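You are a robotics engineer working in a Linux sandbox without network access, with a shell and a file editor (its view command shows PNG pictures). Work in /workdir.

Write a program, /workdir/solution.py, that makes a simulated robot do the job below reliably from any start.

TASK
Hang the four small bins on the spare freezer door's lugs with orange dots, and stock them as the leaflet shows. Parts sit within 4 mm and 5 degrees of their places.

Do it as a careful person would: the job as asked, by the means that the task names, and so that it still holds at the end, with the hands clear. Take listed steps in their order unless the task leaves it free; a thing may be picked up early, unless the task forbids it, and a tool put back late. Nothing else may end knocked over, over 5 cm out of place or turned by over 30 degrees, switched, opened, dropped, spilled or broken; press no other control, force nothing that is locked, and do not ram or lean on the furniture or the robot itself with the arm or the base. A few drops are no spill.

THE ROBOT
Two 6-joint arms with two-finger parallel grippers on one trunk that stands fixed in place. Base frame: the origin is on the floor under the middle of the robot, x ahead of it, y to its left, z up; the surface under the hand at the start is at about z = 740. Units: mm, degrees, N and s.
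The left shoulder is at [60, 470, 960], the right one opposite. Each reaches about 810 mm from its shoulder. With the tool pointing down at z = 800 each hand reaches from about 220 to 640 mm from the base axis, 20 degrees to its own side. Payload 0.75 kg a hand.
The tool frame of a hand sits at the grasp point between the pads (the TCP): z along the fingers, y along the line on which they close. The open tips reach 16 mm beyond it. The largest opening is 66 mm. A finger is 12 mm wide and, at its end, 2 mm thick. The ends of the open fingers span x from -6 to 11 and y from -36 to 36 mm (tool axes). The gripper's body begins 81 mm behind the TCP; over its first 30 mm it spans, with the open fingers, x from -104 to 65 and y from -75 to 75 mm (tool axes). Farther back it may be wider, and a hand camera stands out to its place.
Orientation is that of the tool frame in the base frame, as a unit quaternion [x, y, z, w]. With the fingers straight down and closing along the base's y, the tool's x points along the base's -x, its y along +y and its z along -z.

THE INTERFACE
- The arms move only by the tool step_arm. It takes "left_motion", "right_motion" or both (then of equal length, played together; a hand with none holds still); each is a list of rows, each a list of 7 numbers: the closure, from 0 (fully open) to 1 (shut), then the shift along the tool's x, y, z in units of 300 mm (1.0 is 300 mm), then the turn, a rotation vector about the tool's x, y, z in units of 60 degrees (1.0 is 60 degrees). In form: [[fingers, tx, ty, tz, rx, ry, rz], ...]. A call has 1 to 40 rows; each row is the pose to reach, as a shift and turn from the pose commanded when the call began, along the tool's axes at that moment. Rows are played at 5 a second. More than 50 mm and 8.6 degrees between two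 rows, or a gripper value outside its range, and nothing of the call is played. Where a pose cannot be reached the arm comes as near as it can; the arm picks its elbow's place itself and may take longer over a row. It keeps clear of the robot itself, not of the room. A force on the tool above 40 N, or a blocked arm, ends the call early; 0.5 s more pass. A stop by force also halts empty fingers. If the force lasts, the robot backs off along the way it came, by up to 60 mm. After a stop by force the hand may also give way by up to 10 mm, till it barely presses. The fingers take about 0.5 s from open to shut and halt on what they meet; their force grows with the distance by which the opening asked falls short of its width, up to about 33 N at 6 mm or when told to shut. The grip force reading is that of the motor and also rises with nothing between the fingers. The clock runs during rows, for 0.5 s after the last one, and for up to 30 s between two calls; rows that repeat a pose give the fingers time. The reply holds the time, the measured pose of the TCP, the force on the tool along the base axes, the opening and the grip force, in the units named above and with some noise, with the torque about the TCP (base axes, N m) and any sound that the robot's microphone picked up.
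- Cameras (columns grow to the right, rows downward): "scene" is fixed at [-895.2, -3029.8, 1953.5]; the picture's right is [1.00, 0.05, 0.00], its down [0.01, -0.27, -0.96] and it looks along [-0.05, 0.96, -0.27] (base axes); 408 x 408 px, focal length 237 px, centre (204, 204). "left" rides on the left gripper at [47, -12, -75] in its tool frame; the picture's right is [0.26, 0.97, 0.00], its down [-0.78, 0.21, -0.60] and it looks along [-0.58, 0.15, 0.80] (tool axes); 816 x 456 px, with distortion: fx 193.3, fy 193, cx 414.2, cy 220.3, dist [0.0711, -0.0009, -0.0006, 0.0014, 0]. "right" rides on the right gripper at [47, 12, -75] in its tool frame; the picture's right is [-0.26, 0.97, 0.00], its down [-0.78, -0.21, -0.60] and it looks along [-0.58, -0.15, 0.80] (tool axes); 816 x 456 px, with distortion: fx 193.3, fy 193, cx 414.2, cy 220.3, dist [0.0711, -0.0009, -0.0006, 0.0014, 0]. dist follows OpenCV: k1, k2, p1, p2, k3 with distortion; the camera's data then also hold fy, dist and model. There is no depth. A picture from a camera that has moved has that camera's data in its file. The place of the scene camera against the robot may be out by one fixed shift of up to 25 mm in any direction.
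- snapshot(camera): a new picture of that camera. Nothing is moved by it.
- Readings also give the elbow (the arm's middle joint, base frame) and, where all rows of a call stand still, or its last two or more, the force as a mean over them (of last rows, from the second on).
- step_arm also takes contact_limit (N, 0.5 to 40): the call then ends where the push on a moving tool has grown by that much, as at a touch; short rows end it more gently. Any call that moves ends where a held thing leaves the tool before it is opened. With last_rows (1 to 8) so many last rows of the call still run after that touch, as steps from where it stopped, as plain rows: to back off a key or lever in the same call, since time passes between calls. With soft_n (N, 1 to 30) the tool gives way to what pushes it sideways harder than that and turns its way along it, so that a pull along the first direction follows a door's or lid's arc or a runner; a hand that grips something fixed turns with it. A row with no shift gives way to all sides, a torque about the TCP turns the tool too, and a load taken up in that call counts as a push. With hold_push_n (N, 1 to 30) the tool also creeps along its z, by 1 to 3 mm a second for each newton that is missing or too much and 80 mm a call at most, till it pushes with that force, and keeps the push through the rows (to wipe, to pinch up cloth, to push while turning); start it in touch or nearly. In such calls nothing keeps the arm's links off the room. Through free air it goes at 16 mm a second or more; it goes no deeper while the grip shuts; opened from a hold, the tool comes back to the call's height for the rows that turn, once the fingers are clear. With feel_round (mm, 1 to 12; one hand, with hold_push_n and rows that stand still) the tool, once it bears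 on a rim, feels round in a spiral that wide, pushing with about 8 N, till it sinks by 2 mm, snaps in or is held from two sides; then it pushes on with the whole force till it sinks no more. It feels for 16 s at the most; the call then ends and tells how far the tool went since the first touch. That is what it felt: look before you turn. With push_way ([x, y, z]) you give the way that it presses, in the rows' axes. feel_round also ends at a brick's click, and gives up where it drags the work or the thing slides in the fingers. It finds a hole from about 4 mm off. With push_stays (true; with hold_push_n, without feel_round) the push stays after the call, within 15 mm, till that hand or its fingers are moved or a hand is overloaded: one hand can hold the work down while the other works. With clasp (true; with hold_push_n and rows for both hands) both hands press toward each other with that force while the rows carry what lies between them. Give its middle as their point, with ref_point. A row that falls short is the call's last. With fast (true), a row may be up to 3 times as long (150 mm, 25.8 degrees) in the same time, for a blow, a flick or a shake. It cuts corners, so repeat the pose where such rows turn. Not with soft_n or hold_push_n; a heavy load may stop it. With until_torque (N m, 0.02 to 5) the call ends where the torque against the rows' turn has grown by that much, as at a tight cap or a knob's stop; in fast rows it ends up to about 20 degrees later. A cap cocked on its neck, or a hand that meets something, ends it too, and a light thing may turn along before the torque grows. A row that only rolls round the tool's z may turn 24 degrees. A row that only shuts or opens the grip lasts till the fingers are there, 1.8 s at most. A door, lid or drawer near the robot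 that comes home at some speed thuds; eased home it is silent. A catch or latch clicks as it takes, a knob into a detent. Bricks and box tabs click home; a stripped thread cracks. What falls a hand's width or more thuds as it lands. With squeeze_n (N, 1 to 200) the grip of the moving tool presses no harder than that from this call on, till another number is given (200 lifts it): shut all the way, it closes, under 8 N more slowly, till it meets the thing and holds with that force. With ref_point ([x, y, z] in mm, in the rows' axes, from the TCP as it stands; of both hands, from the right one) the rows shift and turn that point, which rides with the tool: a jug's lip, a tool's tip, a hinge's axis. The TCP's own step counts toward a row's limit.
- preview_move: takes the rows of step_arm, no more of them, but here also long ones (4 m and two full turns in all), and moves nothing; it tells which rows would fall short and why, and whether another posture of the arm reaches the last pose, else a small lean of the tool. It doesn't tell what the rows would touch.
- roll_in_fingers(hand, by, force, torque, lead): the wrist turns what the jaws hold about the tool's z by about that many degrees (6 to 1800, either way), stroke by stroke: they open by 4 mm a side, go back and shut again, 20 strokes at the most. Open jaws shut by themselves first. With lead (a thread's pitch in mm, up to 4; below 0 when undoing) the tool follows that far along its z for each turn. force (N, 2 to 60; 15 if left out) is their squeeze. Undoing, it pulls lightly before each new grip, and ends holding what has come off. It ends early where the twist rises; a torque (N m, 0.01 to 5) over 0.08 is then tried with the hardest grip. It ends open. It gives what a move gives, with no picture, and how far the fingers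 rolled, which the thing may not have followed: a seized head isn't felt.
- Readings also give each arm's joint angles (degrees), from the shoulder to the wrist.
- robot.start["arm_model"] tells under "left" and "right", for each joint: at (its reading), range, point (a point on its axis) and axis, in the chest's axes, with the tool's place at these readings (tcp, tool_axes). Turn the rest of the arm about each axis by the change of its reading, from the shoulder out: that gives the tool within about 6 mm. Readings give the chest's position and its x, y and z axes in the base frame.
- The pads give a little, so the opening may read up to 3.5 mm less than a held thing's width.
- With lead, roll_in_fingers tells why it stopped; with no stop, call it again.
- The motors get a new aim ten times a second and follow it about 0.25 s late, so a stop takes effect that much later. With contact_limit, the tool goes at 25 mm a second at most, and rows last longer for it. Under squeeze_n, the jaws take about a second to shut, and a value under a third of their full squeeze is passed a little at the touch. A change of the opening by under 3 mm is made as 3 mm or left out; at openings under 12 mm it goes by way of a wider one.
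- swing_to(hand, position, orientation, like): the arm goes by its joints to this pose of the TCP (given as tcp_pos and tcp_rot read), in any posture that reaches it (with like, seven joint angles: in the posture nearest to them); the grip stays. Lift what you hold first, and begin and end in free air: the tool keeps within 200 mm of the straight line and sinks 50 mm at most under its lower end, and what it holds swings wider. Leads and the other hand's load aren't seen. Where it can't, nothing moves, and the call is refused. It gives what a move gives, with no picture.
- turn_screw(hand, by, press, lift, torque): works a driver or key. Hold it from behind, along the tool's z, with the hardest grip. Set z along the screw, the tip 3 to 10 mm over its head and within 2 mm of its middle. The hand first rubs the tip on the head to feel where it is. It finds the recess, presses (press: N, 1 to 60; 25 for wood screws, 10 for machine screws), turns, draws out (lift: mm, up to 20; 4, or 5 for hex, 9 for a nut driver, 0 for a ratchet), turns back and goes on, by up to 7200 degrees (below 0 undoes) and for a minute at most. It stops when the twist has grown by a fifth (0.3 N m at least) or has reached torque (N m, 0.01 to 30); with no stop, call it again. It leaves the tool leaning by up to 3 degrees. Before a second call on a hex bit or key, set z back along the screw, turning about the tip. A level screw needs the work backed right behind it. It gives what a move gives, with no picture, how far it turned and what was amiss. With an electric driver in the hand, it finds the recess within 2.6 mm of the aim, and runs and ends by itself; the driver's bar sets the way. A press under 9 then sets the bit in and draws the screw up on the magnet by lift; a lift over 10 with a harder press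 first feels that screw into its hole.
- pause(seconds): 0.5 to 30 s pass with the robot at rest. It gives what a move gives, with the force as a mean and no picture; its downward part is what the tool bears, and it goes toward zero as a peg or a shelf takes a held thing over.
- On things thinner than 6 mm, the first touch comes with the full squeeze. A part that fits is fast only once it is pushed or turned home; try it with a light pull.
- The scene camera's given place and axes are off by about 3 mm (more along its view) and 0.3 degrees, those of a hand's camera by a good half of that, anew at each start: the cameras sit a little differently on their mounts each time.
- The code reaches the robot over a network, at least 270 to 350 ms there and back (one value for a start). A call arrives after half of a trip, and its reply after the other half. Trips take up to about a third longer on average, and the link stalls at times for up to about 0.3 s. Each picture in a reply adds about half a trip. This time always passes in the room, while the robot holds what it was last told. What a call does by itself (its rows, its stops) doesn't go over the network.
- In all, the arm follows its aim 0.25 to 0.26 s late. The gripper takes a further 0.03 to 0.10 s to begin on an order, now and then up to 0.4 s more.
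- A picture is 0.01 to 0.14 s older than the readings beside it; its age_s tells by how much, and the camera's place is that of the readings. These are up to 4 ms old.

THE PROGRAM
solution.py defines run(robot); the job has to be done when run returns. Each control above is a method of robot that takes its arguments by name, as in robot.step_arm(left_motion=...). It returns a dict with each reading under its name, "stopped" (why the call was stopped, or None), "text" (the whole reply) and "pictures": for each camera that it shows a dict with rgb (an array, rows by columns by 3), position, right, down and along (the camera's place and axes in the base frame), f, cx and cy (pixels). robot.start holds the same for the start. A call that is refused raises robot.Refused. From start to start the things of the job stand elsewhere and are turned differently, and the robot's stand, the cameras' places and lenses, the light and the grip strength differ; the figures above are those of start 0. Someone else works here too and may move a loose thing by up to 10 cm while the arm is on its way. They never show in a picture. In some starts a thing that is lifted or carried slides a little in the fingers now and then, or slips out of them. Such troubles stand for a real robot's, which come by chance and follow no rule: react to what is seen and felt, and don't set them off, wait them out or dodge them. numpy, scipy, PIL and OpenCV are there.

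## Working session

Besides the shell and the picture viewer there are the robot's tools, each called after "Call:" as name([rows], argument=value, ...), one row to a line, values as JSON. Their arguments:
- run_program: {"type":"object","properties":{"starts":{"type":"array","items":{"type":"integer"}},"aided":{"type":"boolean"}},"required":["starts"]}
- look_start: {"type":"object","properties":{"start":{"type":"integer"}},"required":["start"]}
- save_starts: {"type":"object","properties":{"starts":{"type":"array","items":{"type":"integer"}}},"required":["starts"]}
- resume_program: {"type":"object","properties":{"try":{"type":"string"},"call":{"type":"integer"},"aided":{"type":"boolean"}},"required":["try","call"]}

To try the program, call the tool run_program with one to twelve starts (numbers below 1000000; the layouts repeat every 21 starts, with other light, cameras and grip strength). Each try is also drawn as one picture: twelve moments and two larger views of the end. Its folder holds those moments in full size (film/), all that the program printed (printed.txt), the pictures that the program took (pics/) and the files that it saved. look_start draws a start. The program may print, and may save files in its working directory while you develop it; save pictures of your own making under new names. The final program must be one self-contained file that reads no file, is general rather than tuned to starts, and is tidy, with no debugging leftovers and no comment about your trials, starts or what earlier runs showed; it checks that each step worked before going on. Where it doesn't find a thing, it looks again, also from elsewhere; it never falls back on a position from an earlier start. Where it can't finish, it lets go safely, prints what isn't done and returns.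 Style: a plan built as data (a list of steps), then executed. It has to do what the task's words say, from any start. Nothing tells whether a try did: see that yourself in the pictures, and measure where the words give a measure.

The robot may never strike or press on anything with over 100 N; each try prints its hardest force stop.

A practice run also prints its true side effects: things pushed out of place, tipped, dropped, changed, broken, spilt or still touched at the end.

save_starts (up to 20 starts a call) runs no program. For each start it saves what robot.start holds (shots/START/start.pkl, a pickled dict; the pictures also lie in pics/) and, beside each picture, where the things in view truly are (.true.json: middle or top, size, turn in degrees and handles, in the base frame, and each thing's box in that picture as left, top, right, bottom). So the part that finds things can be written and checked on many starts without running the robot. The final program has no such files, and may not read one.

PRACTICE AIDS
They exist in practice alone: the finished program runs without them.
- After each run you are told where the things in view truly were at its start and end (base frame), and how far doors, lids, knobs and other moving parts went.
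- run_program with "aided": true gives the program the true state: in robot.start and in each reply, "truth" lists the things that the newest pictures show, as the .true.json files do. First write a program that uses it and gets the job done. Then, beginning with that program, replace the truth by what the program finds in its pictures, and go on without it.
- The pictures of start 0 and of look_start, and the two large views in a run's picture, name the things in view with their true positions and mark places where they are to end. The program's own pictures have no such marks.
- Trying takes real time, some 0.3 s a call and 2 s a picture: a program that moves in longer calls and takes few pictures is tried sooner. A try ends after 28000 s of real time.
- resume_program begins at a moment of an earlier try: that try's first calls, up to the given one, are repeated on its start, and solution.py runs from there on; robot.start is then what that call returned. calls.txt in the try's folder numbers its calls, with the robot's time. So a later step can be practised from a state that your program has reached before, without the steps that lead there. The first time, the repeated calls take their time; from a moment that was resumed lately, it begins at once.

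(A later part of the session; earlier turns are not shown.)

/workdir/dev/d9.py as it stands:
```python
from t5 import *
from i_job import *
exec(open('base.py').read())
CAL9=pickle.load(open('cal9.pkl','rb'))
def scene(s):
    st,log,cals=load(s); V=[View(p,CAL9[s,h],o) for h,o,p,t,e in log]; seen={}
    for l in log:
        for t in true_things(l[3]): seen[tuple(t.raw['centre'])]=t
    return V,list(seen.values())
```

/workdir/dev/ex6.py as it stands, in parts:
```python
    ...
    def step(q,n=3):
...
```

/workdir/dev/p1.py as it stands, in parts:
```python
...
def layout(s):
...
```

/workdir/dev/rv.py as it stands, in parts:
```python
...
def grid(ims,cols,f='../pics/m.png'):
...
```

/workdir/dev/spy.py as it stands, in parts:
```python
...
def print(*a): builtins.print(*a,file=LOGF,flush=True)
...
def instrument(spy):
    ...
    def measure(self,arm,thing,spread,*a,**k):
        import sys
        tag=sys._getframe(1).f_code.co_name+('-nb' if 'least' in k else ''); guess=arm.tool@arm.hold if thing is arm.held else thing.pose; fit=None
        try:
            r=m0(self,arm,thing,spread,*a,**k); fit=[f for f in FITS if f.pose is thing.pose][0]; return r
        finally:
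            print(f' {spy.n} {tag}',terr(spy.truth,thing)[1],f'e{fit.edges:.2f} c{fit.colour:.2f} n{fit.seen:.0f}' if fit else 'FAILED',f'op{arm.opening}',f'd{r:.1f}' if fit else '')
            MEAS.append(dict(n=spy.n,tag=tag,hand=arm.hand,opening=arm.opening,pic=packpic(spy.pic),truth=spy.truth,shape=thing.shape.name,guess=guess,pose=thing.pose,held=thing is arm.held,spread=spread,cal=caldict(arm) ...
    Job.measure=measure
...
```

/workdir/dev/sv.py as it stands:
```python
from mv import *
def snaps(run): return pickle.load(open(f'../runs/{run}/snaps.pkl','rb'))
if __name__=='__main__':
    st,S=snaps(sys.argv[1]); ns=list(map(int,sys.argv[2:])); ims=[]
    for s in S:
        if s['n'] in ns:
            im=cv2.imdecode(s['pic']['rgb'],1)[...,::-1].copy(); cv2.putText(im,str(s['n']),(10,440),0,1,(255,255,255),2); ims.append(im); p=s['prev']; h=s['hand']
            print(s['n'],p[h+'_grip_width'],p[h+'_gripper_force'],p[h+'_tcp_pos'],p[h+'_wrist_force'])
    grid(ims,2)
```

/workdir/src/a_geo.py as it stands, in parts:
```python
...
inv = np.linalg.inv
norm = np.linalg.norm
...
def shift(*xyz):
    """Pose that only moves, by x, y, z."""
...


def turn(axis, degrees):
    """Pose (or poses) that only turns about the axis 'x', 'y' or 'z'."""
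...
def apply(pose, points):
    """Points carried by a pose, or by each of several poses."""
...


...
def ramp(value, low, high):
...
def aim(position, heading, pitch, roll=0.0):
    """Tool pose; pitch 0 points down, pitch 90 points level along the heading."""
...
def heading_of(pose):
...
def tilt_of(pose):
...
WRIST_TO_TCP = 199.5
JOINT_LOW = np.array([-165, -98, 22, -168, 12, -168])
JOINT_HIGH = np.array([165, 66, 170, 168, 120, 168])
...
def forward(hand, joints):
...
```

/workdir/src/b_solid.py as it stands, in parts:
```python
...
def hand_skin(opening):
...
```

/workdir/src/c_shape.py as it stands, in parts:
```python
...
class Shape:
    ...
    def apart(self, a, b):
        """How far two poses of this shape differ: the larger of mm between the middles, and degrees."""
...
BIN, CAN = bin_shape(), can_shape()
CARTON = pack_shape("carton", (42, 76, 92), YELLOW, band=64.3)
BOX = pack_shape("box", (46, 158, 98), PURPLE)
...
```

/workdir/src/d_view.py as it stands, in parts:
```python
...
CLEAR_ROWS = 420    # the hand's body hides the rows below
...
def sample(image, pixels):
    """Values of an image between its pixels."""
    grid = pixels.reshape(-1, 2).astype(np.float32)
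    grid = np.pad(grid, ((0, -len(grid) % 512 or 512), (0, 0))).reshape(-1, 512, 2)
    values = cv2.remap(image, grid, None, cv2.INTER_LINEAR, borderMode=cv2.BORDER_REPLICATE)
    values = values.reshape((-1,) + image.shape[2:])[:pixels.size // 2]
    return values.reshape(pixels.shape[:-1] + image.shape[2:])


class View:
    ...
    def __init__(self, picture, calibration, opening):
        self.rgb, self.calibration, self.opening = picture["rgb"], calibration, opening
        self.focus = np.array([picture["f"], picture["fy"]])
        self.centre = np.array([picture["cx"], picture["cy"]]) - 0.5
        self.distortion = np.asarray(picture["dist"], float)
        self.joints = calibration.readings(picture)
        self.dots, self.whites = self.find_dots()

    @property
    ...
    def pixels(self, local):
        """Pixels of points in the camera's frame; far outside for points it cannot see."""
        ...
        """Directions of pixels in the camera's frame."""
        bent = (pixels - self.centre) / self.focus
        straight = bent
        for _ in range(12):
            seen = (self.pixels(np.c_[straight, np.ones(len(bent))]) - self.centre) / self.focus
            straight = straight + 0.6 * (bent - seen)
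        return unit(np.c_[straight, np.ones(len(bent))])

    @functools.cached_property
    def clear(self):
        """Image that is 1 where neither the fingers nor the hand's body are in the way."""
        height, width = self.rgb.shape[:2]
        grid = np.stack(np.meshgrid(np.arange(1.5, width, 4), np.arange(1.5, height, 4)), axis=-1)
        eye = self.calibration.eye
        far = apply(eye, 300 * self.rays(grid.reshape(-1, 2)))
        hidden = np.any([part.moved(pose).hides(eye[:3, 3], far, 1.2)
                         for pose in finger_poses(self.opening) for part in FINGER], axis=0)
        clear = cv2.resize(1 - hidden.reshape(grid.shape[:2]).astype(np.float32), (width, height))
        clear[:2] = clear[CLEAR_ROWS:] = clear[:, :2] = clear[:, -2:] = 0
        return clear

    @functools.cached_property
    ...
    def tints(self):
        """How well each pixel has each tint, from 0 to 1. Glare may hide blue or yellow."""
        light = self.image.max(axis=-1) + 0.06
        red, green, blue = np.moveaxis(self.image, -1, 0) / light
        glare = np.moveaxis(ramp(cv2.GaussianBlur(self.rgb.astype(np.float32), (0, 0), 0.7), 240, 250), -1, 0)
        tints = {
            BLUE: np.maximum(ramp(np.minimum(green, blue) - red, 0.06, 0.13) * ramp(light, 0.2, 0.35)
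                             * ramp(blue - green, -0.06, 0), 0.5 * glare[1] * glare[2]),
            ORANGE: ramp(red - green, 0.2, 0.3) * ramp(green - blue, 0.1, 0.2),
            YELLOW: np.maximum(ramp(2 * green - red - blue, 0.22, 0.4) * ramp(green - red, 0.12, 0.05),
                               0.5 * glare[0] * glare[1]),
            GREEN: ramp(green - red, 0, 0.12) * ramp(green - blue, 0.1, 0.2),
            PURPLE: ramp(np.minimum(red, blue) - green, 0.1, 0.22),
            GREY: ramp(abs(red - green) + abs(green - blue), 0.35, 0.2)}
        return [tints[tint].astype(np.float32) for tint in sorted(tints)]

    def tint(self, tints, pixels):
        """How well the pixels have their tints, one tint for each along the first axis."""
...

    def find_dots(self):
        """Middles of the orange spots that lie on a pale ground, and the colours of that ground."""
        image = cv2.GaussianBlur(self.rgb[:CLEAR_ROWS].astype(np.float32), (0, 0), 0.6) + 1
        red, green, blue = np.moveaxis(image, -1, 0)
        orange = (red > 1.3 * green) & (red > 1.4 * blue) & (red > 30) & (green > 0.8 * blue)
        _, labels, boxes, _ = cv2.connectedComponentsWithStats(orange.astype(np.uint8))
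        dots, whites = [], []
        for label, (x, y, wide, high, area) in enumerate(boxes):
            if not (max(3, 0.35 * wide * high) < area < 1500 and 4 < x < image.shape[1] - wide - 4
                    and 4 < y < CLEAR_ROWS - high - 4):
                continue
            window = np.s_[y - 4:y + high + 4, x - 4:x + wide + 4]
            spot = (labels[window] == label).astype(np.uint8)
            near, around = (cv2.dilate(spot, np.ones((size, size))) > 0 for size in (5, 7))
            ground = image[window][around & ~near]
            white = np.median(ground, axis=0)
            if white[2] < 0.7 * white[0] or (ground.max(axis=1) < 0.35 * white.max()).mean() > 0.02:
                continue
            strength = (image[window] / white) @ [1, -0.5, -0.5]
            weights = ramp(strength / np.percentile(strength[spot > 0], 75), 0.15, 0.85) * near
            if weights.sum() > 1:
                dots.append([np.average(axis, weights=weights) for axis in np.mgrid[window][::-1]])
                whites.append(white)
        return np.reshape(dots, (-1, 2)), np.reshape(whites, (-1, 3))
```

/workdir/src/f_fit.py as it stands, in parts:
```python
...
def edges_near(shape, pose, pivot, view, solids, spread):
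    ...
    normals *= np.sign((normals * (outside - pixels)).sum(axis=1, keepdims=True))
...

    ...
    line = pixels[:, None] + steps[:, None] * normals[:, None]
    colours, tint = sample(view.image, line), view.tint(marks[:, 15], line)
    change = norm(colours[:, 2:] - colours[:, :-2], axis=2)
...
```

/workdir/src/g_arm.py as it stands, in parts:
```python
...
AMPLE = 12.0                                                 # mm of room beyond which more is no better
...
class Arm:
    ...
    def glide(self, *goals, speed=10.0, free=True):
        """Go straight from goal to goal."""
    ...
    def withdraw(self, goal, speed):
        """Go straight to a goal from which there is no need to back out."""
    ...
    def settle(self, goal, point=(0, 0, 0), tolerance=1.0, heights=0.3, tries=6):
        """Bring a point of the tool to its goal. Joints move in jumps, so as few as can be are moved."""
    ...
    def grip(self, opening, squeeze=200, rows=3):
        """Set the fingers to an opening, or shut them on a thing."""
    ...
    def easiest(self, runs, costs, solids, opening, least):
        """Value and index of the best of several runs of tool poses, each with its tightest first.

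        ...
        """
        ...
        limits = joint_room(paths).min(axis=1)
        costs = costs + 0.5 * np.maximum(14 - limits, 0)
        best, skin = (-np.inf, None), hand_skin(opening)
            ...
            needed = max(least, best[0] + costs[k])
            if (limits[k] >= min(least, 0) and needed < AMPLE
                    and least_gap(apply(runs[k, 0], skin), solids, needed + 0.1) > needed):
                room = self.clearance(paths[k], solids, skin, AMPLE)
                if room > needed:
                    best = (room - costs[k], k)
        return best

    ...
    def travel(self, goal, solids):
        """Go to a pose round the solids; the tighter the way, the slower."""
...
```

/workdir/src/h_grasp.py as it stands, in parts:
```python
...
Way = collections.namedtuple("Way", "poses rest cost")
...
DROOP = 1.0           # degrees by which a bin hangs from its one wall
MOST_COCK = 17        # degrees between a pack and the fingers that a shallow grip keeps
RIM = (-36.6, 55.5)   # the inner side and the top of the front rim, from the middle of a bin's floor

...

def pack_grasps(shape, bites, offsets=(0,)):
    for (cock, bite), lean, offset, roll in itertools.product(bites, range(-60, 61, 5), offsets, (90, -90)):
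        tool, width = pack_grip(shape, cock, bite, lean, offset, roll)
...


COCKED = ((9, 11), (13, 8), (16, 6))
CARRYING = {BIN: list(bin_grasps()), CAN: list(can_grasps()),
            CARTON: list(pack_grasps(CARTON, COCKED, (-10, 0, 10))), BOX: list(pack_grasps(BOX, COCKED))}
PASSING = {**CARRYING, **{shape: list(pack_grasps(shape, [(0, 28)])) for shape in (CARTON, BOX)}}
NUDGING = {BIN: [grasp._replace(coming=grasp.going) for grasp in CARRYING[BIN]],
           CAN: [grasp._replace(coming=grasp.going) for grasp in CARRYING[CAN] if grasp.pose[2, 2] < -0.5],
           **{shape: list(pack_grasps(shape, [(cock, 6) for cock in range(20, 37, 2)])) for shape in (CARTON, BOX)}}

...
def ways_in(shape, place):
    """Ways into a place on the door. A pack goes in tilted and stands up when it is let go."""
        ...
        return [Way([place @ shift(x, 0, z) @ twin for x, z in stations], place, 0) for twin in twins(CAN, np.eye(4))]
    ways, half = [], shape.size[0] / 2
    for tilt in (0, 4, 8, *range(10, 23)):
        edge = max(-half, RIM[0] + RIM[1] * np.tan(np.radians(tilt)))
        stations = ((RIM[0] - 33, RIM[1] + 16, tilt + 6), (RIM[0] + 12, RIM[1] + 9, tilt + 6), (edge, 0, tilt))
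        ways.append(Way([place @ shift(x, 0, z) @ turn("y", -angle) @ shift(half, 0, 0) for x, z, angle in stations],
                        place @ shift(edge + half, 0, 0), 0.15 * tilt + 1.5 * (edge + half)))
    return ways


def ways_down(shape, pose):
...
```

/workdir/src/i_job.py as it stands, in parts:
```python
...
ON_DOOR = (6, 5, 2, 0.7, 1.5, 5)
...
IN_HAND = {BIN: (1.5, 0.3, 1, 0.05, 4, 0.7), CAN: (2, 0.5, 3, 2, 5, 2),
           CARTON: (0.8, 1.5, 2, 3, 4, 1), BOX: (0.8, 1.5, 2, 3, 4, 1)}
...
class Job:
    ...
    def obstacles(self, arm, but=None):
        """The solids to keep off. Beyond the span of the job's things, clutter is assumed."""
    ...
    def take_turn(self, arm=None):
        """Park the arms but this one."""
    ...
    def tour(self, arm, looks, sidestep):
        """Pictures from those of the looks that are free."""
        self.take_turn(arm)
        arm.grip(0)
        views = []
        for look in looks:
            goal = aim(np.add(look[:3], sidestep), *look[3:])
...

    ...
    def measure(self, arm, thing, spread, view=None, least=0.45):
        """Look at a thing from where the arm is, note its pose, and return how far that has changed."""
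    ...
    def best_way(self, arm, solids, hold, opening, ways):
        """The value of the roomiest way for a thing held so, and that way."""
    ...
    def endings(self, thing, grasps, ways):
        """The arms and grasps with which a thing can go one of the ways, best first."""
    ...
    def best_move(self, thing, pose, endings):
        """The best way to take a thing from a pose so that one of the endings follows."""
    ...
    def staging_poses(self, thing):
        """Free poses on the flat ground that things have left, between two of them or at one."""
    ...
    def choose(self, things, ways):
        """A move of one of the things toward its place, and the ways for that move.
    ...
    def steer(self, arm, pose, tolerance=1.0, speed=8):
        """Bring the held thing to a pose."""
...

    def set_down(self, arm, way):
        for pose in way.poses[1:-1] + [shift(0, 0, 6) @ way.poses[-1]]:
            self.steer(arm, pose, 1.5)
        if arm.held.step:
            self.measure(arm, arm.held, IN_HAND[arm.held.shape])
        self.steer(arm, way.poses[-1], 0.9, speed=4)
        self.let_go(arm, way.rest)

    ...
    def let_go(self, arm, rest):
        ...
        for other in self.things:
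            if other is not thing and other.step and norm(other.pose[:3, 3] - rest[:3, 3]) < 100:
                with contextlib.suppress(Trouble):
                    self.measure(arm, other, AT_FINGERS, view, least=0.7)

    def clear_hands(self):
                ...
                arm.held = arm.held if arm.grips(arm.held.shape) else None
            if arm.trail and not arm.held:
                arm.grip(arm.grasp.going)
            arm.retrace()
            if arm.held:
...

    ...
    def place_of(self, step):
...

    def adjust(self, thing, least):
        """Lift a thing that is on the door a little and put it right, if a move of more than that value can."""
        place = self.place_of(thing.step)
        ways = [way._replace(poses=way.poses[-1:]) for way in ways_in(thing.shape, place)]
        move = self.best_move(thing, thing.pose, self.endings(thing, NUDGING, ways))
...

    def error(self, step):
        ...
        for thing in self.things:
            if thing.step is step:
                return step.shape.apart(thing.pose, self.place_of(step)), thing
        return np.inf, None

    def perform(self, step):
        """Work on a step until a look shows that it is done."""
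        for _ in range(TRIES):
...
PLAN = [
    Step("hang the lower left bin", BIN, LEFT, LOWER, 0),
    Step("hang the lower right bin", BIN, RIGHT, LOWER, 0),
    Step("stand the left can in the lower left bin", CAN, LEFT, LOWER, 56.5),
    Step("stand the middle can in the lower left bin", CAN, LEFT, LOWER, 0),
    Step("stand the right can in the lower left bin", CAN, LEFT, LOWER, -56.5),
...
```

```bash
cd /workdir/dev; cat >> s1.py <<'E'
    import resource; r=resource.getrusage(0); print('rss',r.ru_maxrss//1024,'user',r.ru_utime,'sys',r.ru_stime)
E
python3 s1.py 029_start0; OPENBLAS_NUM_THREADS=1 python3 s1.py 029_start0; (for i in 1 2 3 4; do python3 s1.py 029_start0 & done; wait)
```

```text
029_start0 25 10 1.1 8.7s
029_start0 7 10 0.9 8.0s
rss 635 user 18.162316 sys 1.732348
029_start0 25 10 1.1 9.3s
029_start0 7 10 0.9 7.7s
rss 629 user 16.277099 sys 1.7677109999999998
029_start0 25 10 1.1 20.2s
029_start0 7 10 0.9 17.2s
rss 635 user 18.878699 sys 1.910527
029_start0 25 10 1.1 23.5s
029_start0 7 10 0.9 14.9s
rss 635 user 19.399862 sys 2.02152
029_start0 25 10 1.1 27.1s
029_start0 7 10 0.9 13.6s
rss 635 user 19.808366 sys 1.855114
029_start0 25 10 1.1 28.0s
029_start0 7 10 0.9 14.1s
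rss 638 user 19.439172 sys 2.147537
```

```bash
cd /workdir/src; cp -r ../src ../src_v6; python3 - <<'E'
import re
p='d_view.py'; t=open(p).read()
t=t.replace('''    """Values of an image between its pixels."""''','''    """Values of an image of bytes between its pixels, from 0 to 1."""''')
t=t.replace('''    return values.reshape(pixels.shape[:-1] + image.shape[2:])
''','''    return values.reshape(pixels.shape[:-1] + image.shape[2:]) / np.float32(255)
''')
t=t.replace('''        self.rgb, self.calibration, self.opening = picture["rgb"], calibration, opening
''','''        self.calibration, self.opening = calibration, opening
        self.image = cv2.GaussianBlur(picture["rgb"], (0, 0), 0.7)
''')
t=t.replace("self.find_dots()\n","self.find_dots(picture[\"rgb\"])\n")
t=t.replace('''        """Image that is 1 where neither''','''        """Image that is white where neither''')
t=t.replace("height, width = self.rgb.shape[:2]","height, width = self.image.shape[:2]")
t=t.replace("clear = cv2.resize(1 - hidden.reshape(grid.shape[:2]).astype(np.float32), (width, height))","clear = cv2.resize(np.uint8(255) * ~hidden.reshape(grid.shape[:2]), (width, height))")
t=t.replace('''    @functools.cached_property
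    def image(self):
        """The picture with the door's white as 1."""
        return cv2.GaussianBlur((self.rgb / self.calibration.white).astype(np.float32), (0, 0), 0.7)

''','''    def colours(self, pixels):
        """The colours of pixels, with the door's white as 1."""
        return sample(self.image, pixels) * 255 / self.calibration.white

''')
t=t.replace('''        """How well each pixel has each tint, from 0 to 1. Glare may hide blue or yellow."""
        light = self.image.max(axis=-1) + 0.06
        red, green, blue = np.moveaxis(self.image, -1, 0) / light
        glare = np.moveaxis(ramp(cv2.GaussianBlur(self.rgb.astype(np.float32), (0, 0), 0.7), 240, 250), -1, 0)
''','''        """Images of how well each pixel has each tint. Glare may hide blue or yellow."""
        planes = np.array(cv2.split(self.image), np.float32)
        glare = ramp(planes, 240, 250)
        planes /= self.calibration.white[:, None, None]
        light = planes.max(axis=0) + 0.06
        red, green, blue = planes / light
''')
t=t.replace("return [tints[tint].astype(np.float32) for tint in sorted(tints)]","return [(255 * tints[tint]).astype(np.uint8) for tint in sorted(tints)]")
t=t.replace('''    def find_dots(self):''','''    @staticmethod
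    def find_dots(rgb):''').replace("self.rgb[:CLEAR_ROWS]","rgb[:CLEAR_ROWS]")
open(p,'w').write(t)
p='f_fit.py'; t=open(p).read()
t=t.replace("sample(view.image, line)","view.colours(line)")
open(p,'w').write(t)
E
grep -n "\.rgb\|\.image" *.py ../dev/mv.py ../dev/spy.py; cat ../dev/mv.py; cd ../dev;  python3 s1.py 029_start0 029_start5 029_start12
```

```text
d_view.py:29:        self.image = cv2.GaussianBlur(picture["rgb"], (0, 0), 0.7)
d_view.py:73:        height, width = self.image.shape[:2]
d_view.py:85:        return sample(self.image, pixels) * 255 / self.calibration.white
d_view.py:90:        planes = np.array(cv2.split(self.image), np.float32)
from t10 import *
from rv import grid
from i_job import *
import glob
SH={s.name:s for s in (BIN,CAN,CARTON,BOX)}
def mload(run):
    M=pickle.load(open(glob.glob(f'../runs/{run}/meas.pkl')[0],'rb'))
    for m in M:
        if isinstance(m['cal'],dict): c=object.__new__(Calibration); c.__dict__.update(m['cal']); c.adopt(c.values)
        else: c=CAL9[int(run.split('start')[1]),m['hand']]
        m['view']=View(dict(m['pic'],rgb=cv2.imdecode(m['pic']['rgb'],1)),c,m['opening']); m['sh']=SH[m['shape']]
        mid=apply(m['pose'],m['sh'].middle[:3,3]); ts=[t for t in true_things(m['truth']) if t.shape is m['sh']]
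        m['true']=min(ts,key=lambda t:norm(t.raw['centre']-mid)) if ts else None
        m['screens']=[s.moved(m['door']) for s in DOOR[:6]]+[s.moved(p) for n,p in m['others'] if n!='bin' for s in SH[n].solids]
    return M
def show(m,k=1.5):
    im=draw(m['view'],m['sh'],m['guess'],k=k,col=(0,0,255)); im=draw(m['view'],m['sh'],m['pose'],im,k=k)
    cv2.putText(im,f"{m['n']} {m['tag']}",(10,im.shape[0]-10),0,1,(255,255,255),2); return im
if __name__=='__main__':
    M=mload(sys.argv[1]); ns=list(map(int,sys.argv[2:])); M=[m for m in M if not ns or m['n'] in ns]
    grid([show(m,1.5 if len(M)<3 else 1) for m in M],1 if len(M)<3 else 2)
029_start0 25 10 1.1 8.2s
029_start0 7 10 0.9 7.3s
029_start5 25 10 1.1 9.0s
029_start5 7 10 1.2 7.3s
029_start12 25 10 0.9 8.7s
029_start12 7 10 0.9 7.5s
rss 400 user 53.625136 sys 2.427066
```

```bash
cd /workdir; sed -i 's/^SH={s.name/View.rgb=property(lambda s:s.image)\nSH={s.name/' dev/mv.py; sed -i "s/pic=packpic(spy.pic),truth=spy.truth/pic=SNAPS[-1]['pic'],truth=spy.truth/" dev/spy.py; for s in 0 2 6 8 12; do echo == $s; awk '/left carton/{f=1} f' runs/029_start$s/log.txt | grep -E 'move|set_down|down true|open true|let_go |carry' | head -9 | cut -c1-150; done; grep -A25 'left carton' runs/028_start*/log.txt | grep -E 'down true|open true' | cut -c1-150 | head -20
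```

```text
== 0
  move right v8.8 from[ 398. -232.] hd-177 tcp[-0. -8. 78.] z[ 0.   0.6 -0.8] x[-0.   0.8  0.6]
 238 carry true[400. -10. 820.] yaw0 tilt1/1 err[-1.1  1.1 -0.7] dyaw-0.2 tilt0.1 e0.88 c0.85 n45 op39.6 d0.6
 248 let_go true[400.  -9. 790.] yaw0 tilt0/0 err[-1.8  0.5 -0. ] dyaw-0.3 tilt0.0 e0.95 c0.85 n58 op57.7 d1.5
  move left v1.8 from[398.  -9.] hd-0 tcp[-4. -5. 97.] z[ 0.3 -0.3 -0.9] x[ 0.1  1.  -0.2]
 264 carry true[561.  52. 962.] yaw-1 tilt24/9 err[-1.4 -0.2 -0.6] dyaw0.3 tilt23.9 e0.90 c0.84 n55 op42.5 d1.4
 269 set_down true[615.  51. 893.] yaw0 tilt18/9 err[-0.7 -0.5  0.8] dyaw0.2 tilt17.5 e0.88 c0.83 n55 op42.5 d0.8
    down true[616.  51. 890.] yaw-1 tilt18/8 err[-1.1  0.2  0.1] dyaw1.0 tilt18.0
    open true[633.  51. 887.] yaw0 tilt2/2 err[-17.3  -0.2   5.4] dyaw0.2 tilt18.1
 275 let_go true[633.  51. 887.] yaw0 tilt2/2 err[0.4 0.1 0.1] dyaw-0.3 tilt2.9 e0.73 c0.77 n152 op57.7 d2.9
== 2
  move right v5.1 from[ 399. -233.] hd3 tcp[-0.  6. 81.] z[ 0.   0.2 -1. ] x[-0.  -1.  -0.2]
 235 carry true[398. -50. 819.] yaw1 tilt0/0 err[-0.4 -0.3  0.6] dyaw-0.5 tilt0.5 e0.84 c0.89 n44 op39.8 d0.3
 247 let_go true[399. -49. 790.] yaw0 tilt0/0 err[ 0.3 -0.7  1.1] dyaw0.5 tilt0.0 e0.91 c0.91 n58 op57.9 d1.1
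  move left v3.0 from[399. -50.] hd1 tcp[-4. -5. 97.] z[ 0.3 -0.3 -0.9] x[ 0.1  1.  -0.2]
 263 carry true[562.  51. 961.] yaw0 tilt24/9 err[-0.8 -0.4  0.5] dyaw-0.2 tilt22.9 e0.81 c0.83 n62 op42.6 d1.1
 267 set_down true[616.  50. 898.] yaw0 tilt19/10 err[-0.7  0.5 -0. ] dyaw-0.0 tilt18.7 e0.88 c0.85 n62 op42.6 d0.7
    down true[616.  50. 891.] yaw0 tilt18/9 err[-1.4  0.7  0.3] dyaw0.1 tilt17.8
    open true[633.  50. 887.] yaw0 tilt2/2 err[-16.7   0.1   5.4] dyaw-0.1 tilt18.2
 273 let_go true[633.  50. 887.] yaw0 tilt2/2 err[ 0.7 -0.   0.1] dyaw0.1 tilt2.5 e0.76 c0.82 n148 op57.6 d3.3
== 6
  move right v10.5 from[ 397. -244.] hd4 tcp[-0. -2. 80.] z[ 0.  0. -1.] x[-0. -1. -0.]
 216 carry true[395. -21. 819.] yaw0 tilt1/1 err[-0.4  0.4  0.2] dyaw-0.1 tilt0.5 e0.84 c0.88 n45 op39.6 d0.3
 224 let_go true[396. -19. 790.] yaw0 tilt0/0 err[-0.7  0.5  0.2] dyaw-0.2 tilt0.0 e0.91 c0.90 n58 op57.8 d1.6
  move left v2.8 from[395. -19.] hd-0 tcp[-4. -5. 97.] z[ 0.3 -0.3 -0.9] x[ 0.1  1.  -0.2]
 240 carry true[555.  50. 958.] yaw0 tilt26/9 err[-0.2  0.3  0.1] dyaw-0.1 tilt25.1 e0.90 c0.87 n63 op42.2 d0.6
 243 set_down true[615.  51. 898.] yaw0 tilt21/10 err[0.1 0.1 0. ] dyaw0.3 tilt20.3 e0.90 c0.85 n64 op42.2 d0.2
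    down true[616.  50. 890.] yaw0 tilt21/9 err[-0.2 -0.1 -0.2] dyaw-0.1 tilt20.0
    open true[621.  50. 890.] yaw0 tilt15/8 err[-4.7 -0.1  0.7] dyaw-0.1 tilt20.2
 249 let_go true[637.  50. 887.] yaw0 tilt2/2 err[ 0.4  0.  -0.1] dyaw-0.4 tilt2.2 e0.76 c0.89 n148 op58.1 d4.8
== 8
  move right v10.4 from[ 399. -233.] hd3 tcp[-0.  1. 80.] z[ 0.   0.1 -1. ] x[-0.   1.   0.1]
 214 carry true[398.  -7. 820.] yaw0 tilt1/2 err[-1.   1.1  0.1] dyaw-0.0 tilt0.5 e0.89 c0.81 n45 op39.8 d0.6
 220 let_go true[399.  -9. 790.] yaw0 tilt0/0 err[-0.2  1.3  0.3] dyaw0.0 tilt0.0 e0.95 c0.86 n58 op57.8 d1.0
  move left v3.2 from[399.  -8.] hd0 tcp[ -4. -15.  97.] z[ 0.3 -0.3 -0.9] x[ 0.1  1.  -0.2]
 234 carry true[561.  50. 960.] yaw0 tilt22/9 err[-0.9  0.3 -0.1] dyaw-0.1 tilt21.5 e0.90 c0.81 n54 op42.8 d0.6
 239 set_down true[616.  50. 898.] yaw-1 tilt17/8 err[-1.5  0.5 -0.3] dyaw0.5 tilt16.5 e0.87 c0.87 n54 op42.8 d0.4
    down true[617.  49. 890.] yaw0 tilt17/9 err[-2.3  2.  -0.7] dyaw0.0 tilt15.9
    open true[634.  48. 887.] yaw0 tilt2/2 err[-17.7   0.7   3.7] dyaw0.2 tilt16.3
 246 let_go true[634.  48. 887.] yaw0 tilt2/2 err[-0.4  1.3 -0.1] dyaw0.2 tilt2.0 e0.78 c0.83 n146 op57.8 d5.6
== 12
  move right v10.3 from[ 378. -217.] hd69 tcp[-0. -1. 80.] z[ 0.   0.2 -1. ] x[-0.   1.   0.2]
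 357 carry true[389. -32. 818.] yaw1 tilt0/0 err[-0.  -1.  -0.2] dyaw-0.8 tilt1.4 e0.84 c0.72 n44 op39.7 d1.3
 364 let_go true[390. -31. 790.] yaw1 tilt0/0 err[0.1 0.3 0.8] dyaw-0.1 tilt0.0 e0.95 c0.54 n58 op57.7 d1.0
  move left v3.7 from[390. -31.] hd1 tcp[-4. -8. 96.] z[ 0.3 -0.3 -0.9] x[-0.1 -1.   0.2]
 384 carry true[563.  50. 956.] yaw-1 tilt23/10 err[-1.3 -0.5  0.7] dyaw0.7 tilt22.6 e0.80 c0.67 n48 op41.5 d1.7
 390 set_down true[615.  50. 894.] yaw-1 tilt17/9 err[-1.   0.5  0.9] dyaw1.1 tilt15.8 e0.86 c0.79 n48 op41.5 d0.6
    down true[616.  51. 890.] yaw0 tilt17/8 err[-0.9 -1.1  0.3] dyaw-0.1 tilt16.2
    open true[633.  51. 887.] yaw0 tilt2/2 err[-16.8  -1.    4.4] dyaw-0.1 tilt16.5
 400 let_go true[633.  51. 887.] yaw0 tilt2/2 err[-0.7 -0.2  0.9] dyaw-0.3 tilt1.8 e0.84 c0.61 n142 op58.3 d4.3
```

```bash
cd /workdir/dev; cat k7.py; python3 k7.py 029_start0 029_start2 029_start6 029_start8 029_start12 2>&1 | cut -c1-140 | head -70
```

```text
from mv import *
for run in sys.argv[1:]:
    for m in mload(run):
        if m['shape'] in('carton','box') and m['held']:
            g=inv(m['pose'])@m['view'].tool; sh=m['sh']; ax=g[:3,1]*np.sign(g[0,1]); cock=np.degrees(np.arctan2(ax[2],ax[0]))
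            if cock<4: continue
            s=np.sign(g[0,1]); tips=apply(g,[(-2,s*m['opening']/2,16),(9,s*m['opening']/2,16)])
            print(run[-7:],m['n'],m['tag'],m['hand'][0],f"cock{cock:.1f} bite{sh.size[2]-tips[:,2].min():.1f} lean{np.degrees(np.arcsin(g[1,2])):.0f} op{m['opening']} tilt{tilt_of(m['pose']):.0f} j3 {m['view'].joints[2]:.0f}")
_start0 261 pick l cock14.8 bite6.2 lean-14 op42.5 tilt1 j3 71
_start0 264 carry l cock14.9 bite5.3 lean-14 op42.5 tilt24 j3 58
_start0 269 set_down l cock15.1 bite5.6 lean-14 op42.5 tilt18 j3 29
_start2 260 pick l cock15.1 bite7.0 lean-14 op42.8 tilt0 j3 57
_start2 263 carry l cock16.1 bite6.4 lean-14 op42.6 tilt23 j3 59
_start2 267 set_down l cock15.4 bite6.5 lean-14 op42.6 tilt19 j3 38
_start2 287 pick l cock18.5 bite5.4 lean-16 op49.1 tilt21 j3 34
_start2 289 clear_hands l cock18.5 bite5.4 lean-16 op48.9 tilt21 j3 34
_start2 334 pick l cock14.5 bite8.0 lean-14 op42.6 tilt1 j3 49
_start2 337 carry l cock7.6 bite8.1 lean-14 op41.1 tilt30 j3 58
_start2 339 carry l cock7.1 bite8.4 lean-14 op41.1 tilt29 j3 56
_start2 344 set_down l cock8.1 bite8.0 lean-14 op41.0 tilt21 j3 23
_start6 237 pick l cock13.1 bite7.1 lean-14 op42.2 tilt3 j3 68
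_start6 240 carry l cock13.4 bite6.6 lean-14 op42.2 tilt25 j3 59
_start6 243 set_down l cock13.2 bite6.7 lean-14 op42.2 tilt20 j3 36
_start6 262 pick l cock17.5 bite1.1 lean-15 op46.2 tilt21 j3 26
_start6 264 clear_hands l cock17.5 bite1.1 lean-15 op46.2 tilt21 j3 26
_start6 351 pick l cock14.7 bite5.8 lean-14 op42.2 tilt1 j3 60
_start6 354 carry l cock15.1 bite5.4 lean-14 op42.2 tilt24 j3 58
_start6 358 set_down l cock15.2 bite5.6 lean-14 op42.2 tilt18 j3 34
_start6 379 pick l cock17.5 bite1.6 lean-16 op46.9 tilt21 j3 29
_start6 381 clear_hands l cock17.5 bite1.6 lean-16 op46.9 tilt21 j3 29
_start8 231 pick l cock15.8 bite6.1 lean-15 op42.8 tilt0 j3 72
_start8 234 carry l cock15.9 bite5.7 lean-15 op42.8 tilt22 j3 56
_start8 239 set_down l cock16.0 bite5.9 lean-15 op42.8 tilt16 j3 34
_start8 258 pick l cock26.2 bite4.7 lean-14 op46.6 tilt12 j3 35
_start8 265 set_down l cock20.3 bite4.9 lean-14 op43.9 tilt16 j3 43
_start8 289 pick l cock27.1 bite5.5 lean-15 op47.3 tilt12 j3 39
_start8 295 set_down l cock19.5 bite6.2 lean-14 op43.9 tilt15 j3 36
_start8 299 clear_hands l cock20.0 bite5.9 lean-16 op44.2 tilt17 j3 24
_start8 339 pick l cock15.6 bite5.6 lean-14 op42.8 tilt0 j3 72
_start8 342 carry l cock16.1 bite5.1 lean-14 op42.8 tilt21 j3 57
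_start8 346 set_down l cock15.8 bite5.5 lean-14 op42.8 tilt16 j3 35
start12 381 pick l cock15.2 bite4.0 lean-14 op41.8 tilt1 j3 64
start12 384 carry l cock14.0 bite4.1 lean-13 op41.5 tilt23 j3 55
start12 390 set_down l cock14.5 bite3.4 lean-13 op41.5 tilt16 j3 26
start12 415 pick l cock27.4 bite3.7 lean-15 op46.1 tilt11 j3 37
start12 419 set_down l cock20.4 bite4.3 lean-14 op42.9 tilt15 j3 37
start12 422 clear_hands l cock24.0 bite1.4 lean-16 op43.2 tilt14 j3 36
start12 513 pick l cock15.3 bite6.6 lean-14 op42.6 tilt0 j3 57
start12 516 carry l cock15.6 bite6.4 lean-14 op42.6 tilt21 j3 56
start12 519 set_down l cock16.1 bite6.6 lean-13 op42.6 tilt16 j3 30
```

```bash
cd /workdir/src; python3 - <<'E'
def sub(p,*pairs):
    t=open(p).read()
    for a,b in pairs:
        assert t.count(a)==1,(p,a,t.count(a))
        t=t.replace(a,b)
    open(p,'w').write(t)
open('../dev/ed.py','w').write('''def sub(p,*pairs):
    p=p if '/' in p else '/workdir/src/'+p
    t=open(p).read()
    for a,b in pairs:
        assert t.count(a)==1,(p,a,t.count(a))
        t=t.replace(a,b)
    open(p,'w').write(t)
''')
sub('a_geo.py',("[-165, -98, 22, -168, 12, -168]","[-165, -98, 18, -168, 12, -168]"))
sub('g_arm.py',("""                if room > needed:
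                    best = (room - costs[k], k)
""","""                if room > least:
                    best = max(best, (room - 1.5 * max(4 - room, 0) - costs[k], k), key=lambda pair: pair[0])
"""),
("costs = costs + 0.5 * np.maximum(14 - limits, 0)","costs = costs + 0.04 * np.maximum(14 - limits, 0) ** 2"),
("if (limits[k] >= min(least, 0) and needed < AMPLE","if (limits[k] >= 0 and needed < AMPLE"))
sub('h_grasp.py',
("MOST_COCK = 17        # degrees between a pack and the fingers that a shallow grip keeps\nRIM = (-36.6, 55.5) ","MOST_COCK = 15        # degrees between a pack and the fingers that a shallow grip keeps\nPANEL = 42.0          # from the middle of a bin's floor to the door's panel\nRIM = (-36.4, 53.5) "),
("itertools.product(bites, range(-60, 61, 5), offsets, (90, -90))","itertools.product(bites, leans, offsets, (90, -90))"),
("def pack_grasps(shape, bites, offsets=(0,)):\n","def pack_grasps(shape, bites, offsets=(0,), step=5):\n    leans = np.arange(-60, 61, step)\n"),
("COCKED = ((9, 11), (13, 8), (16, 6))\n",""),
("""            CARTON: list(pack_grasps(CARTON, COCKED, (-10, 0, 10))), BOX: list(pack_grasps(BOX, COCKED))}""",
"""            CARTON: list(pack_grasps(CARTON, [(16, 6.5)], (-10, -5, 0, 5, 10), 2.5)),
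            BOX: list(pack_grasps(BOX, [(9, 11), (13, 8.5), (16, 6.5)], step=2.5))}"""),
(""" if grasp.pose[2, 2] < -0.5],
           **{shape: list(pack_grasps(shape, [(cock, 6) for cock in range(20, 37, 2)])) for shape in (CARTON, BOX)}}""",""" if grasp.pose[2, 2] < -0.5]}"""),
("""    ways, half = [], shape.size[0] / 2
    for tilt in (0, 4, 8, *range(10, 23)):
        edge = max(-half, RIM[0] + RIM[1] * np.tan(np.radians(tilt)))
        stations = ((RIM[0] - 33, RIM[1] + 16, tilt + 6), (RIM[0] + 12, RIM[1] + 9, tilt + 6), (edge, 0, tilt))
        ways.append(Way([place @ shift(x, 0, z) @ turn("y", -angle) @ shift(half, 0, 0) for x, z, angle in stations],
                        place @ shift(edge + half, 0, 0), 0.15 * tilt + 1.5 * (edge + half)))
    return ways
""","""    ways, (half, _, middle) = [], shape.size / 2
    for tilt in (0, 4, 8, *range(10, 23)):
        slide = apply(turn("y", -tilt), (half, 0, middle))[2] - middle - 0.8    # about as far as its middle falls
        edge = max(-half - slide, RIM[0] + RIM[1] * np.tan(np.radians(tilt)))
        excess = edge + half + slide
        stations = ((RIM[0] - 33, RIM[1] + 18, tilt + 6), (RIM[0] + 12, RIM[1] + 11, tilt + 6), (edge, 0, tilt))
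        ways.append(Way([place @ shift(x, 0, z) @ turn("y", -angle) @ shift(half, 0, 0) for x, z, angle in stations],
                        place @ shift(excess, 0, 0), 0.15 * tilt + excess * min(1.5 * excess, 4)))
    return ways
"""))
t=open('h_grasp.py').read()
t+='''

def tipping_tools(shape):
    """Tool poses on a pack at which the shut fingertips touch its front, just under its top."""
    for heading, pitch, roll in itertools.product(range(-45, 46, 15), (45, 60, 75), (90, -90)):
        tool = aim((0, 0, 0), heading, pitch, roll)
        tip = max(apply(tool, hand_skin(0)), key=lambda point: point[0])
        yield shift([-shape.size[0] / 2, 0, shape.size[2] - 8] - tip) @ tool
'''
open('h_grasp.py','w').write(t)
sub('i_job.py',
("""            if other is not thing and other.step and norm(other.pose[:3, 3] - rest[:3, 3]) < 100:
""","""            if other is not thing and other.shape is thing.shape and norm(other.pose[:3, 3] - rest[:3, 3]) < 100:
"""),
("""    def set_down(self, arm, way):
        for pose in way.poses[1:-1] + [shift(0, 0, 6) @ way.poses[-1]]:
            self.steer(arm, pose, 1.5)
        if arm.held.step:
            self.measure(arm, arm.held, IN_HAND[arm.held.shape])
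""","""    def set_down(self, arm, way):
        for pose in way.poses[1:-1] + [shift(0, 0, 6) @ way.poses[-1]]:
            self.steer(arm, pose, 1.5)
        if arm.held.step:
            self.measure(arm, arm.held, IN_HAND[arm.held.shape])
"""),
("""    def adjust(self, thing, least):
        \"\"\"Lift a thing that is on the door a little and put it right, if a move of more than that value can.\"\"\"
        place = self.place_of(thing.step)
        ways =""","""    def rock(self, thing):
        \"\"\"Tip a pack that stands too deep toward the panel and let it fall back, which brings it forward.\"\"\"
        place, tools = self.place_of(thing.step), np.array(list(tipping_tools(thing.shape)))

        def stations():
            excess = (inv(place) @ thing.pose @ thing.shape.middle)[0, 3]
            push = min(4 * excess, PANEL - thing.shape.size[0] / 2 - excess - 4)
            return thing.pose @ np.array([shift(x, 0, z) for x, z in ((push, 0), (push, 24), (-8, 0), (-35, 24))])

        _, index, arm = max(((*arm.easiest(stations() @ tools[:, None], 0, self.obstacles(arm, thing), 0, 3), arm)
                             for arm in self.arms), key=lambda choice: choice[0])
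        if index is None:
            return False
        self.take_turn(arm)
        arm.grip(0)
        arm.travel(stations()[3] @ tools[index], self.obstacles(arm))
        self.measure(arm, thing, ON_DOOR)
        pushed, over, before, away = stations() @ tools[index]
        arm.glide(before)
        arm.settle(before, heights=1)
        arm.glide(pushed, speed=3)
        arm.glide(over, away)
        self.measure(arm, thing, ON_DOOR)
        return True

    def adjust(self, thing, least):
        \"\"\"Put right a thing that is on the door, if a move of more than that value can.\"\"\"
        place = self.place_of(thing.step)
        if thing.shape not in NUDGING:
            return (inv(place) @ thing.pose @ thing.shape.middle)[0, 3] > 2 and self.rock(thing)
        ways ="""),
("""            if thing.step is step:
                return step.shape.apart(thing.pose, self.place_of(step)), thing
""","""            if thing.step is step:
                place = self.place_of(step)
                if step.shape is BIN:    # the ribs leave it no play to speak of
                    place = place @ shift(0, np.clip((inv(place) @ thing.pose)[1, 3], -4, 4), 0)
                return step.shape.apart(thing.pose, place), thing
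"""),
("""            if arm.trail and not arm.held:
                arm.grip(arm.grasp.going)
""","""            if arm.trail and not arm.held and arm.grasp:
                arm.grip(arm.grasp.going)
"""),
("""        self.take_turn(arm)
        arm.grip(0)
        arm.travel(stations()""","""        self.take_turn(arm)
        arm.grasp = None
        arm.grip(0)
        arm.travel(stations()"""),
("""        arm.glide(over, away)
""","""        arm.glide(over)
        arm.withdraw(away, 10)
"""),
)
E
cd ../dev; python3 p1.py 0 10 2>&1 | cut -c1-200
```

```text
start 0 10
bin 0  l v-5.8 from[503. 239.] hd0 tcp[-17. -87.  59.] z[ 0.6  0.  -0.8] x[0.8 0.  0.6] | room-4.8 tilt0 hd0 [  37   49   60  -29   46 -127] 0.1s
bin 0  l v-12.1 from[397. 239.] hd0 tcp[-17.  87.  59.] z[ 0.6  0.  -0.8] x[0.8 0.  0.6] | room-4.8 tilt0 hd0 [  41   53   43  -26   59 -131] 0.1s
can 56.5  l v10.1 from[399.  35.] hd-5 tcp[-4.  0. 85.] z[ 0.7  0.  -0.7] x[-0.7  0.  -0.7] | room12.0 tilt0 hd35 [ 31  43  69 -50  58  91] 2.2s
can 0  l v1.1 from[399. -49.] hd-10 tcp[-6.  0. 84.] z[ 0.9  0.  -0.5] x[-0.5  0.  -0.9] | room3.2 tilt0 hd35 [ 40  52  62 -66  66 104] 2.0s
can -56.5  l v-5.9 from[ 410. -142.] hd-74 tcp[ -4.   0. 102.] z[ 0.7  0.  -0.7] x[-0.7  0.  -0.7] | room0.1 tilt0 hd-55 [ 21  40  71  42  36 -62] 1.0s
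carton 42 RELAY r v8.5 from[ 399. -233.] hd-177 tcp[-0. -9. 78.] z[ 0.   0.6 -0.8] x[-0.   0.8  0.6] | room12.0 tilt0 hd0 [44 38 89 54 35 93] 3.7s
carton 42  l v0.9 from[399.  -7.] hd0 tcp[ -4. -14.  97.] z[ 0.3 -0.3 -0.9] x[ 0.1  1.  -0.3] | room9.1 tilt14 hd0 [ 40  55  32  -5  60 -53] 3.1s
carton -42 RELAY r v11.4 from[ 475. -233.] hd166 tcp[-0.  2. 80.] z[ 0.  0. -1.] x[-0.  1. -0.] | room12.0 tilt0 hd160 [ 47  39  76   0  64 -23] 3.4s
carton -42  l v1.3 from[404. -96.] hd-20 tcp[-4. 13. 97.] z[ 0.2 -0.6 -0.7] x[ 0.2  0.8 -0.6] | room10.6 tilt14 hd0 [ 38  58  31  22  46 -72] 2.8s
bin 0 RELAY l v6.0 from[397. 451.] hd0 tcp[-17. -87.  59.] z[ 0.6  0.  -0.8] x[0.8 0.  0.6] | room12.0 tilt0 hd20 [ 50  38  91 -47  48 -78] 0.8s
bin 0  l v-3.8 from[450. 239.] hd20 tcp[-18.  87.  61.] z[ 0.6  0.  -0.8] x[0.8 0.  0.6] | room-0.8 tilt0 hd0 [  21   19   79  -19   46 -151] 0.1s
bin 0 RELAY l v7.4 from[503. 451.] hd0 tcp[-19. -87.  63.] z[ 0.8  0.  -0.6] x[0.6 0.  0.8] | room12.0 tilt0 hd20 [ 52  43  90 -67  53 -62] 0.4s
bin 0  l v-6.7 from[476. 239.] hd20 tcp[-19.  87.  65.] z[ 0.9  0.  -0.5] x[0.5 0.  0.9] | room-0.8 tilt0 hd0 [  45   38   48  -49   55 -120] 0.0s
box 0  l v3.7 from[499. -35.] hd2 tcp[ -3.   4. 100.] z[ 0.2 -0.4 -0.9] x[-0.1 -0.9  0.4] | room11.5 tilt12 hd0 [ 20  26  56  13  65 102] 1.7s
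start 10 10
bin 0  l v-5.9 from[503. 289.] hd0 tcp[-17. -87.  59.] z[ 0.6  0.  -0.8] x[0.8 0.  0.6] | room-4.8 tilt0 hd0 [  33   43   72  -30   39 -128] 0.1s
bin 0  l v-14.8 from[397. 289.] hd0 tcp[-18.  87.  61.] z[ 0.6  0.  -0.8] x[0.8 0.  0.6] | room-2.8 tilt0 hd0 [  38   42   66  -34   44 -123] 0.1s
can 56.5  l v10.1 from[399.   1.] hd5 tcp[-4.  0. 85.] z[ 0.7  0.  -0.7] x[-0.7  0.  -0.7] | room12.0 tilt0 hd35 [ 26  39  78 -52  52  91] 1.9s
can 0  l v1.3 from[399.  85.] hd20 tcp[-6.  0. 84.] z[ 0.9  0.  -0.5] x[-0.5  0.  -0.9] | room3.2 tilt0 hd35 [ 35  46  74 -70  60 109] 1.9s
can -56.5 RELAY r v11.5 from[ 522. -121.] hd49 tcp[ 3.  0. 85.] z[ 0.1  0.  -1. ] x[-1.   0.  -0.1] | room12.0 tilt0 hd55 [54 52 51  0 72 -1] 2.1s
can -56.5  l v-5.3 from[399.   1.] hd-95 tcp[ -4.   0. 102.] z[ 0.7  0.  -0.7] x[-0.7  0.  -0.7] | room0.1 tilt0 hd-55 [ 16  37  77  47  38 -70] 1.2s
carton 42 RELAY r v10.6 from[ 399. -183.] hd3 tcp[-0.  1. 80.] z[ 0.   0.1 -1. ] x[-0.   1.   0.1] | room12.0 tilt0 hd0 [ 53  53  51   3  72 142] 4.7s
carton 42  l v7.1 from[399.   1.] hd0 tcp[-4. -7. 96.] z[ 0.3 -0.1 -0.9] x[ 0.   1.  -0.1] | room12.0 tilt11 hd0 [ 38  52  35 -11  67 -52] 3.0s
carton -42  r v-35.8 from[ 393. -264.] hd-94 tcp[ -4. -12.  97.] z[ 0.2  0.6 -0.8] x[ 0.2 -0.8 -0.6] | room-2.8 tilt17 hd0 [ 39  53  41  15  41 -69] 11.1s
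bin 0 RELAY l v-1.2 from[397. 501.] hd0 tcp[-18. -87.  61.] z[ 0.6  0.  -0.8] x[0.8 0.  0.6] | room12.0 tilt0 hd20 [ 48  34 103 -60  44 -67] 0.5s
bin 0  l v-5.1 from[450. 289.] hd20 tcp[-18. -87.  61.] z[ 0.6  0.  -0.8] x[0.8 0.  0.6] | room-2.8 tilt0 hd0 [  34   32   58  -25   58 -139] 0.1s
bin 0 RELAY l v5.5 from[503. 501.] hd0 tcp[-19. -87.  63.] z[ 0.8  0.  -0.6] x[0.6 0.  0.8] | room12.0 tilt0 hd20 [ 48  38 101 -73  48 -56] 0.3s
bin 0  l v-6.8 from[476. 289.] hd20 tcp[-19.  87.  64.] z[ 0.8  0.  -0.6] x[0.6 0.  0.8] | room-1.4 tilt0 hd0 [  40   30   58  -42   52 -125] 0.0s
box 0  l v4.0 from[499.  15.] hd2 tcp[ -4.  -5. 102.] z[ 0.3 -0.2 -0.9] x[ 0.1  1.  -0.2] | room11.8 tilt12 hd0 [ 20  25  57   3  68 -74] 1.9s
```

```bash
cd /workdir/dev; cat > p9.py <<'E'
from p1 import *
job=layout(10)
for step in PLAN[:7]:
    place=job.place_of(step); ways=ways_in(step.shape,place)
    while True:
        loose=[x for x in job.things if x.shape is step.shape and x.step is None]
        if step is PLAN[6]:
            t=loose[0]; E=job.endings(t,CARRYING,ways); print([(round(e[0],1),e[1].hand,round(tilt_of(e[3].poses[-1]))) for e in E[:12]])
            print([(x.shape.name,x.pose[:2,3],heading_of(x.pose).round()) for x in job.things if not x.step])
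            for p in job.staging_poses(t):
                m=job.best_move(t,p,E); print(p[:2,3],round(heading_of(p)),round(m.value,1),end=' ')
                if m.arm:
                    mm=job.best_move(t,t.pose,job.endings(t,PASSING,ways_down(t.shape,m.pose))); print(m.arm.hand,mm.value)
                else: print()
            break
        m,ch=job.choose(loose,ways); v,w=job.best_way(m.arm,job.obstacles(m.arm,m.thing),inv(m.grasp.pose),m.grasp.going,ch)
        job.vacated.append(m.thing.pose); m.thing.pose=place if ch is ways else w.poses[-1]
        if ch is ways: m.thing.step=step; break
E
python3 p9.py
```

```text
[(np.float64(7.1), 'left', 11), (np.float64(7.1), 'left', 12), (np.float64(7.0), 'left', 13), (np.float64(7.0), 'left', 13), (np.float64(7.0), 'left', 13), (np.float64(6.9), 'left', 13), (np.float64(6.8), 'left', 13), (np.float64(6.6), 'left', 11), (np.float64(6.5), 'left', 12), (np.float64(6.5), 'left', 12), (np.float64(6.5), 'left', 13), (np.float64(6.5), 'left', 13)]
[('bin', array([397., 501.]), np.float64(0.0)), ('bin', array([503., 501.]), np.float64(0.0)), ('carton', array([ 393., -264.]), np.float64(86.0)), ('box', array([499.,  15.]), np.float64(2.0))]
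[450. 289.] 0 5.0 left -inf
[450. 289.] -20 5.1 left -inf
[450. 289.] 20 4.1 left -inf
[450. 289.] -40 5.1 left -inf
[450. 289.] -60 4.9 left -inf
[399.  43.] 0 5.5 left -inf
[399.  43.] -20 6.0 left -inf
[399.  43.] 20 4.9 left -inf
[399.  43.] -40 5.9 left -inf
[399.  43.] -60 5.7 left -inf
[399.   1.] 0 6.1 left -inf
[399.   1.] -20 6.1 left -inf
[399.   1.] 20 5.5 left -inf
[399.   1.] -40 6.0 left -inf
[399.   1.] -60 5.7 left -inf
[399.   1.] 0 6.1 left -inf
[399.   1.] -20 6.1 left -inf
[399.   1.] 20 5.5 left -inf
[399.   1.] -40 6.0 left -inf
[399.   1.] -60 5.7 left -inf
[399.  43.] 0 5.5 left -inf
[399.  43.] -20 6.0 left -inf
[399.  43.] 20 4.9 left -inf
[399.  43.] -40 5.9 left -inf
[399.  43.] -60 5.7 left -inf
[399.  43.] 0 5.5 left -inf
[399.  43.] -20 6.0 left -inf
[399.  43.] 20 4.9 left -inf
[399.  43.] -40 5.9 left -inf
[399.  43.] -60 5.7 left -inf
[399.   1.] 0 6.1 left -inf
[399.   1.] -20 6.1 left -inf
[399.   1.] 20 5.5 left -inf
[399.   1.] -40 6.0 left -inf
[399.   1.] -60 5.7 left -inf
```

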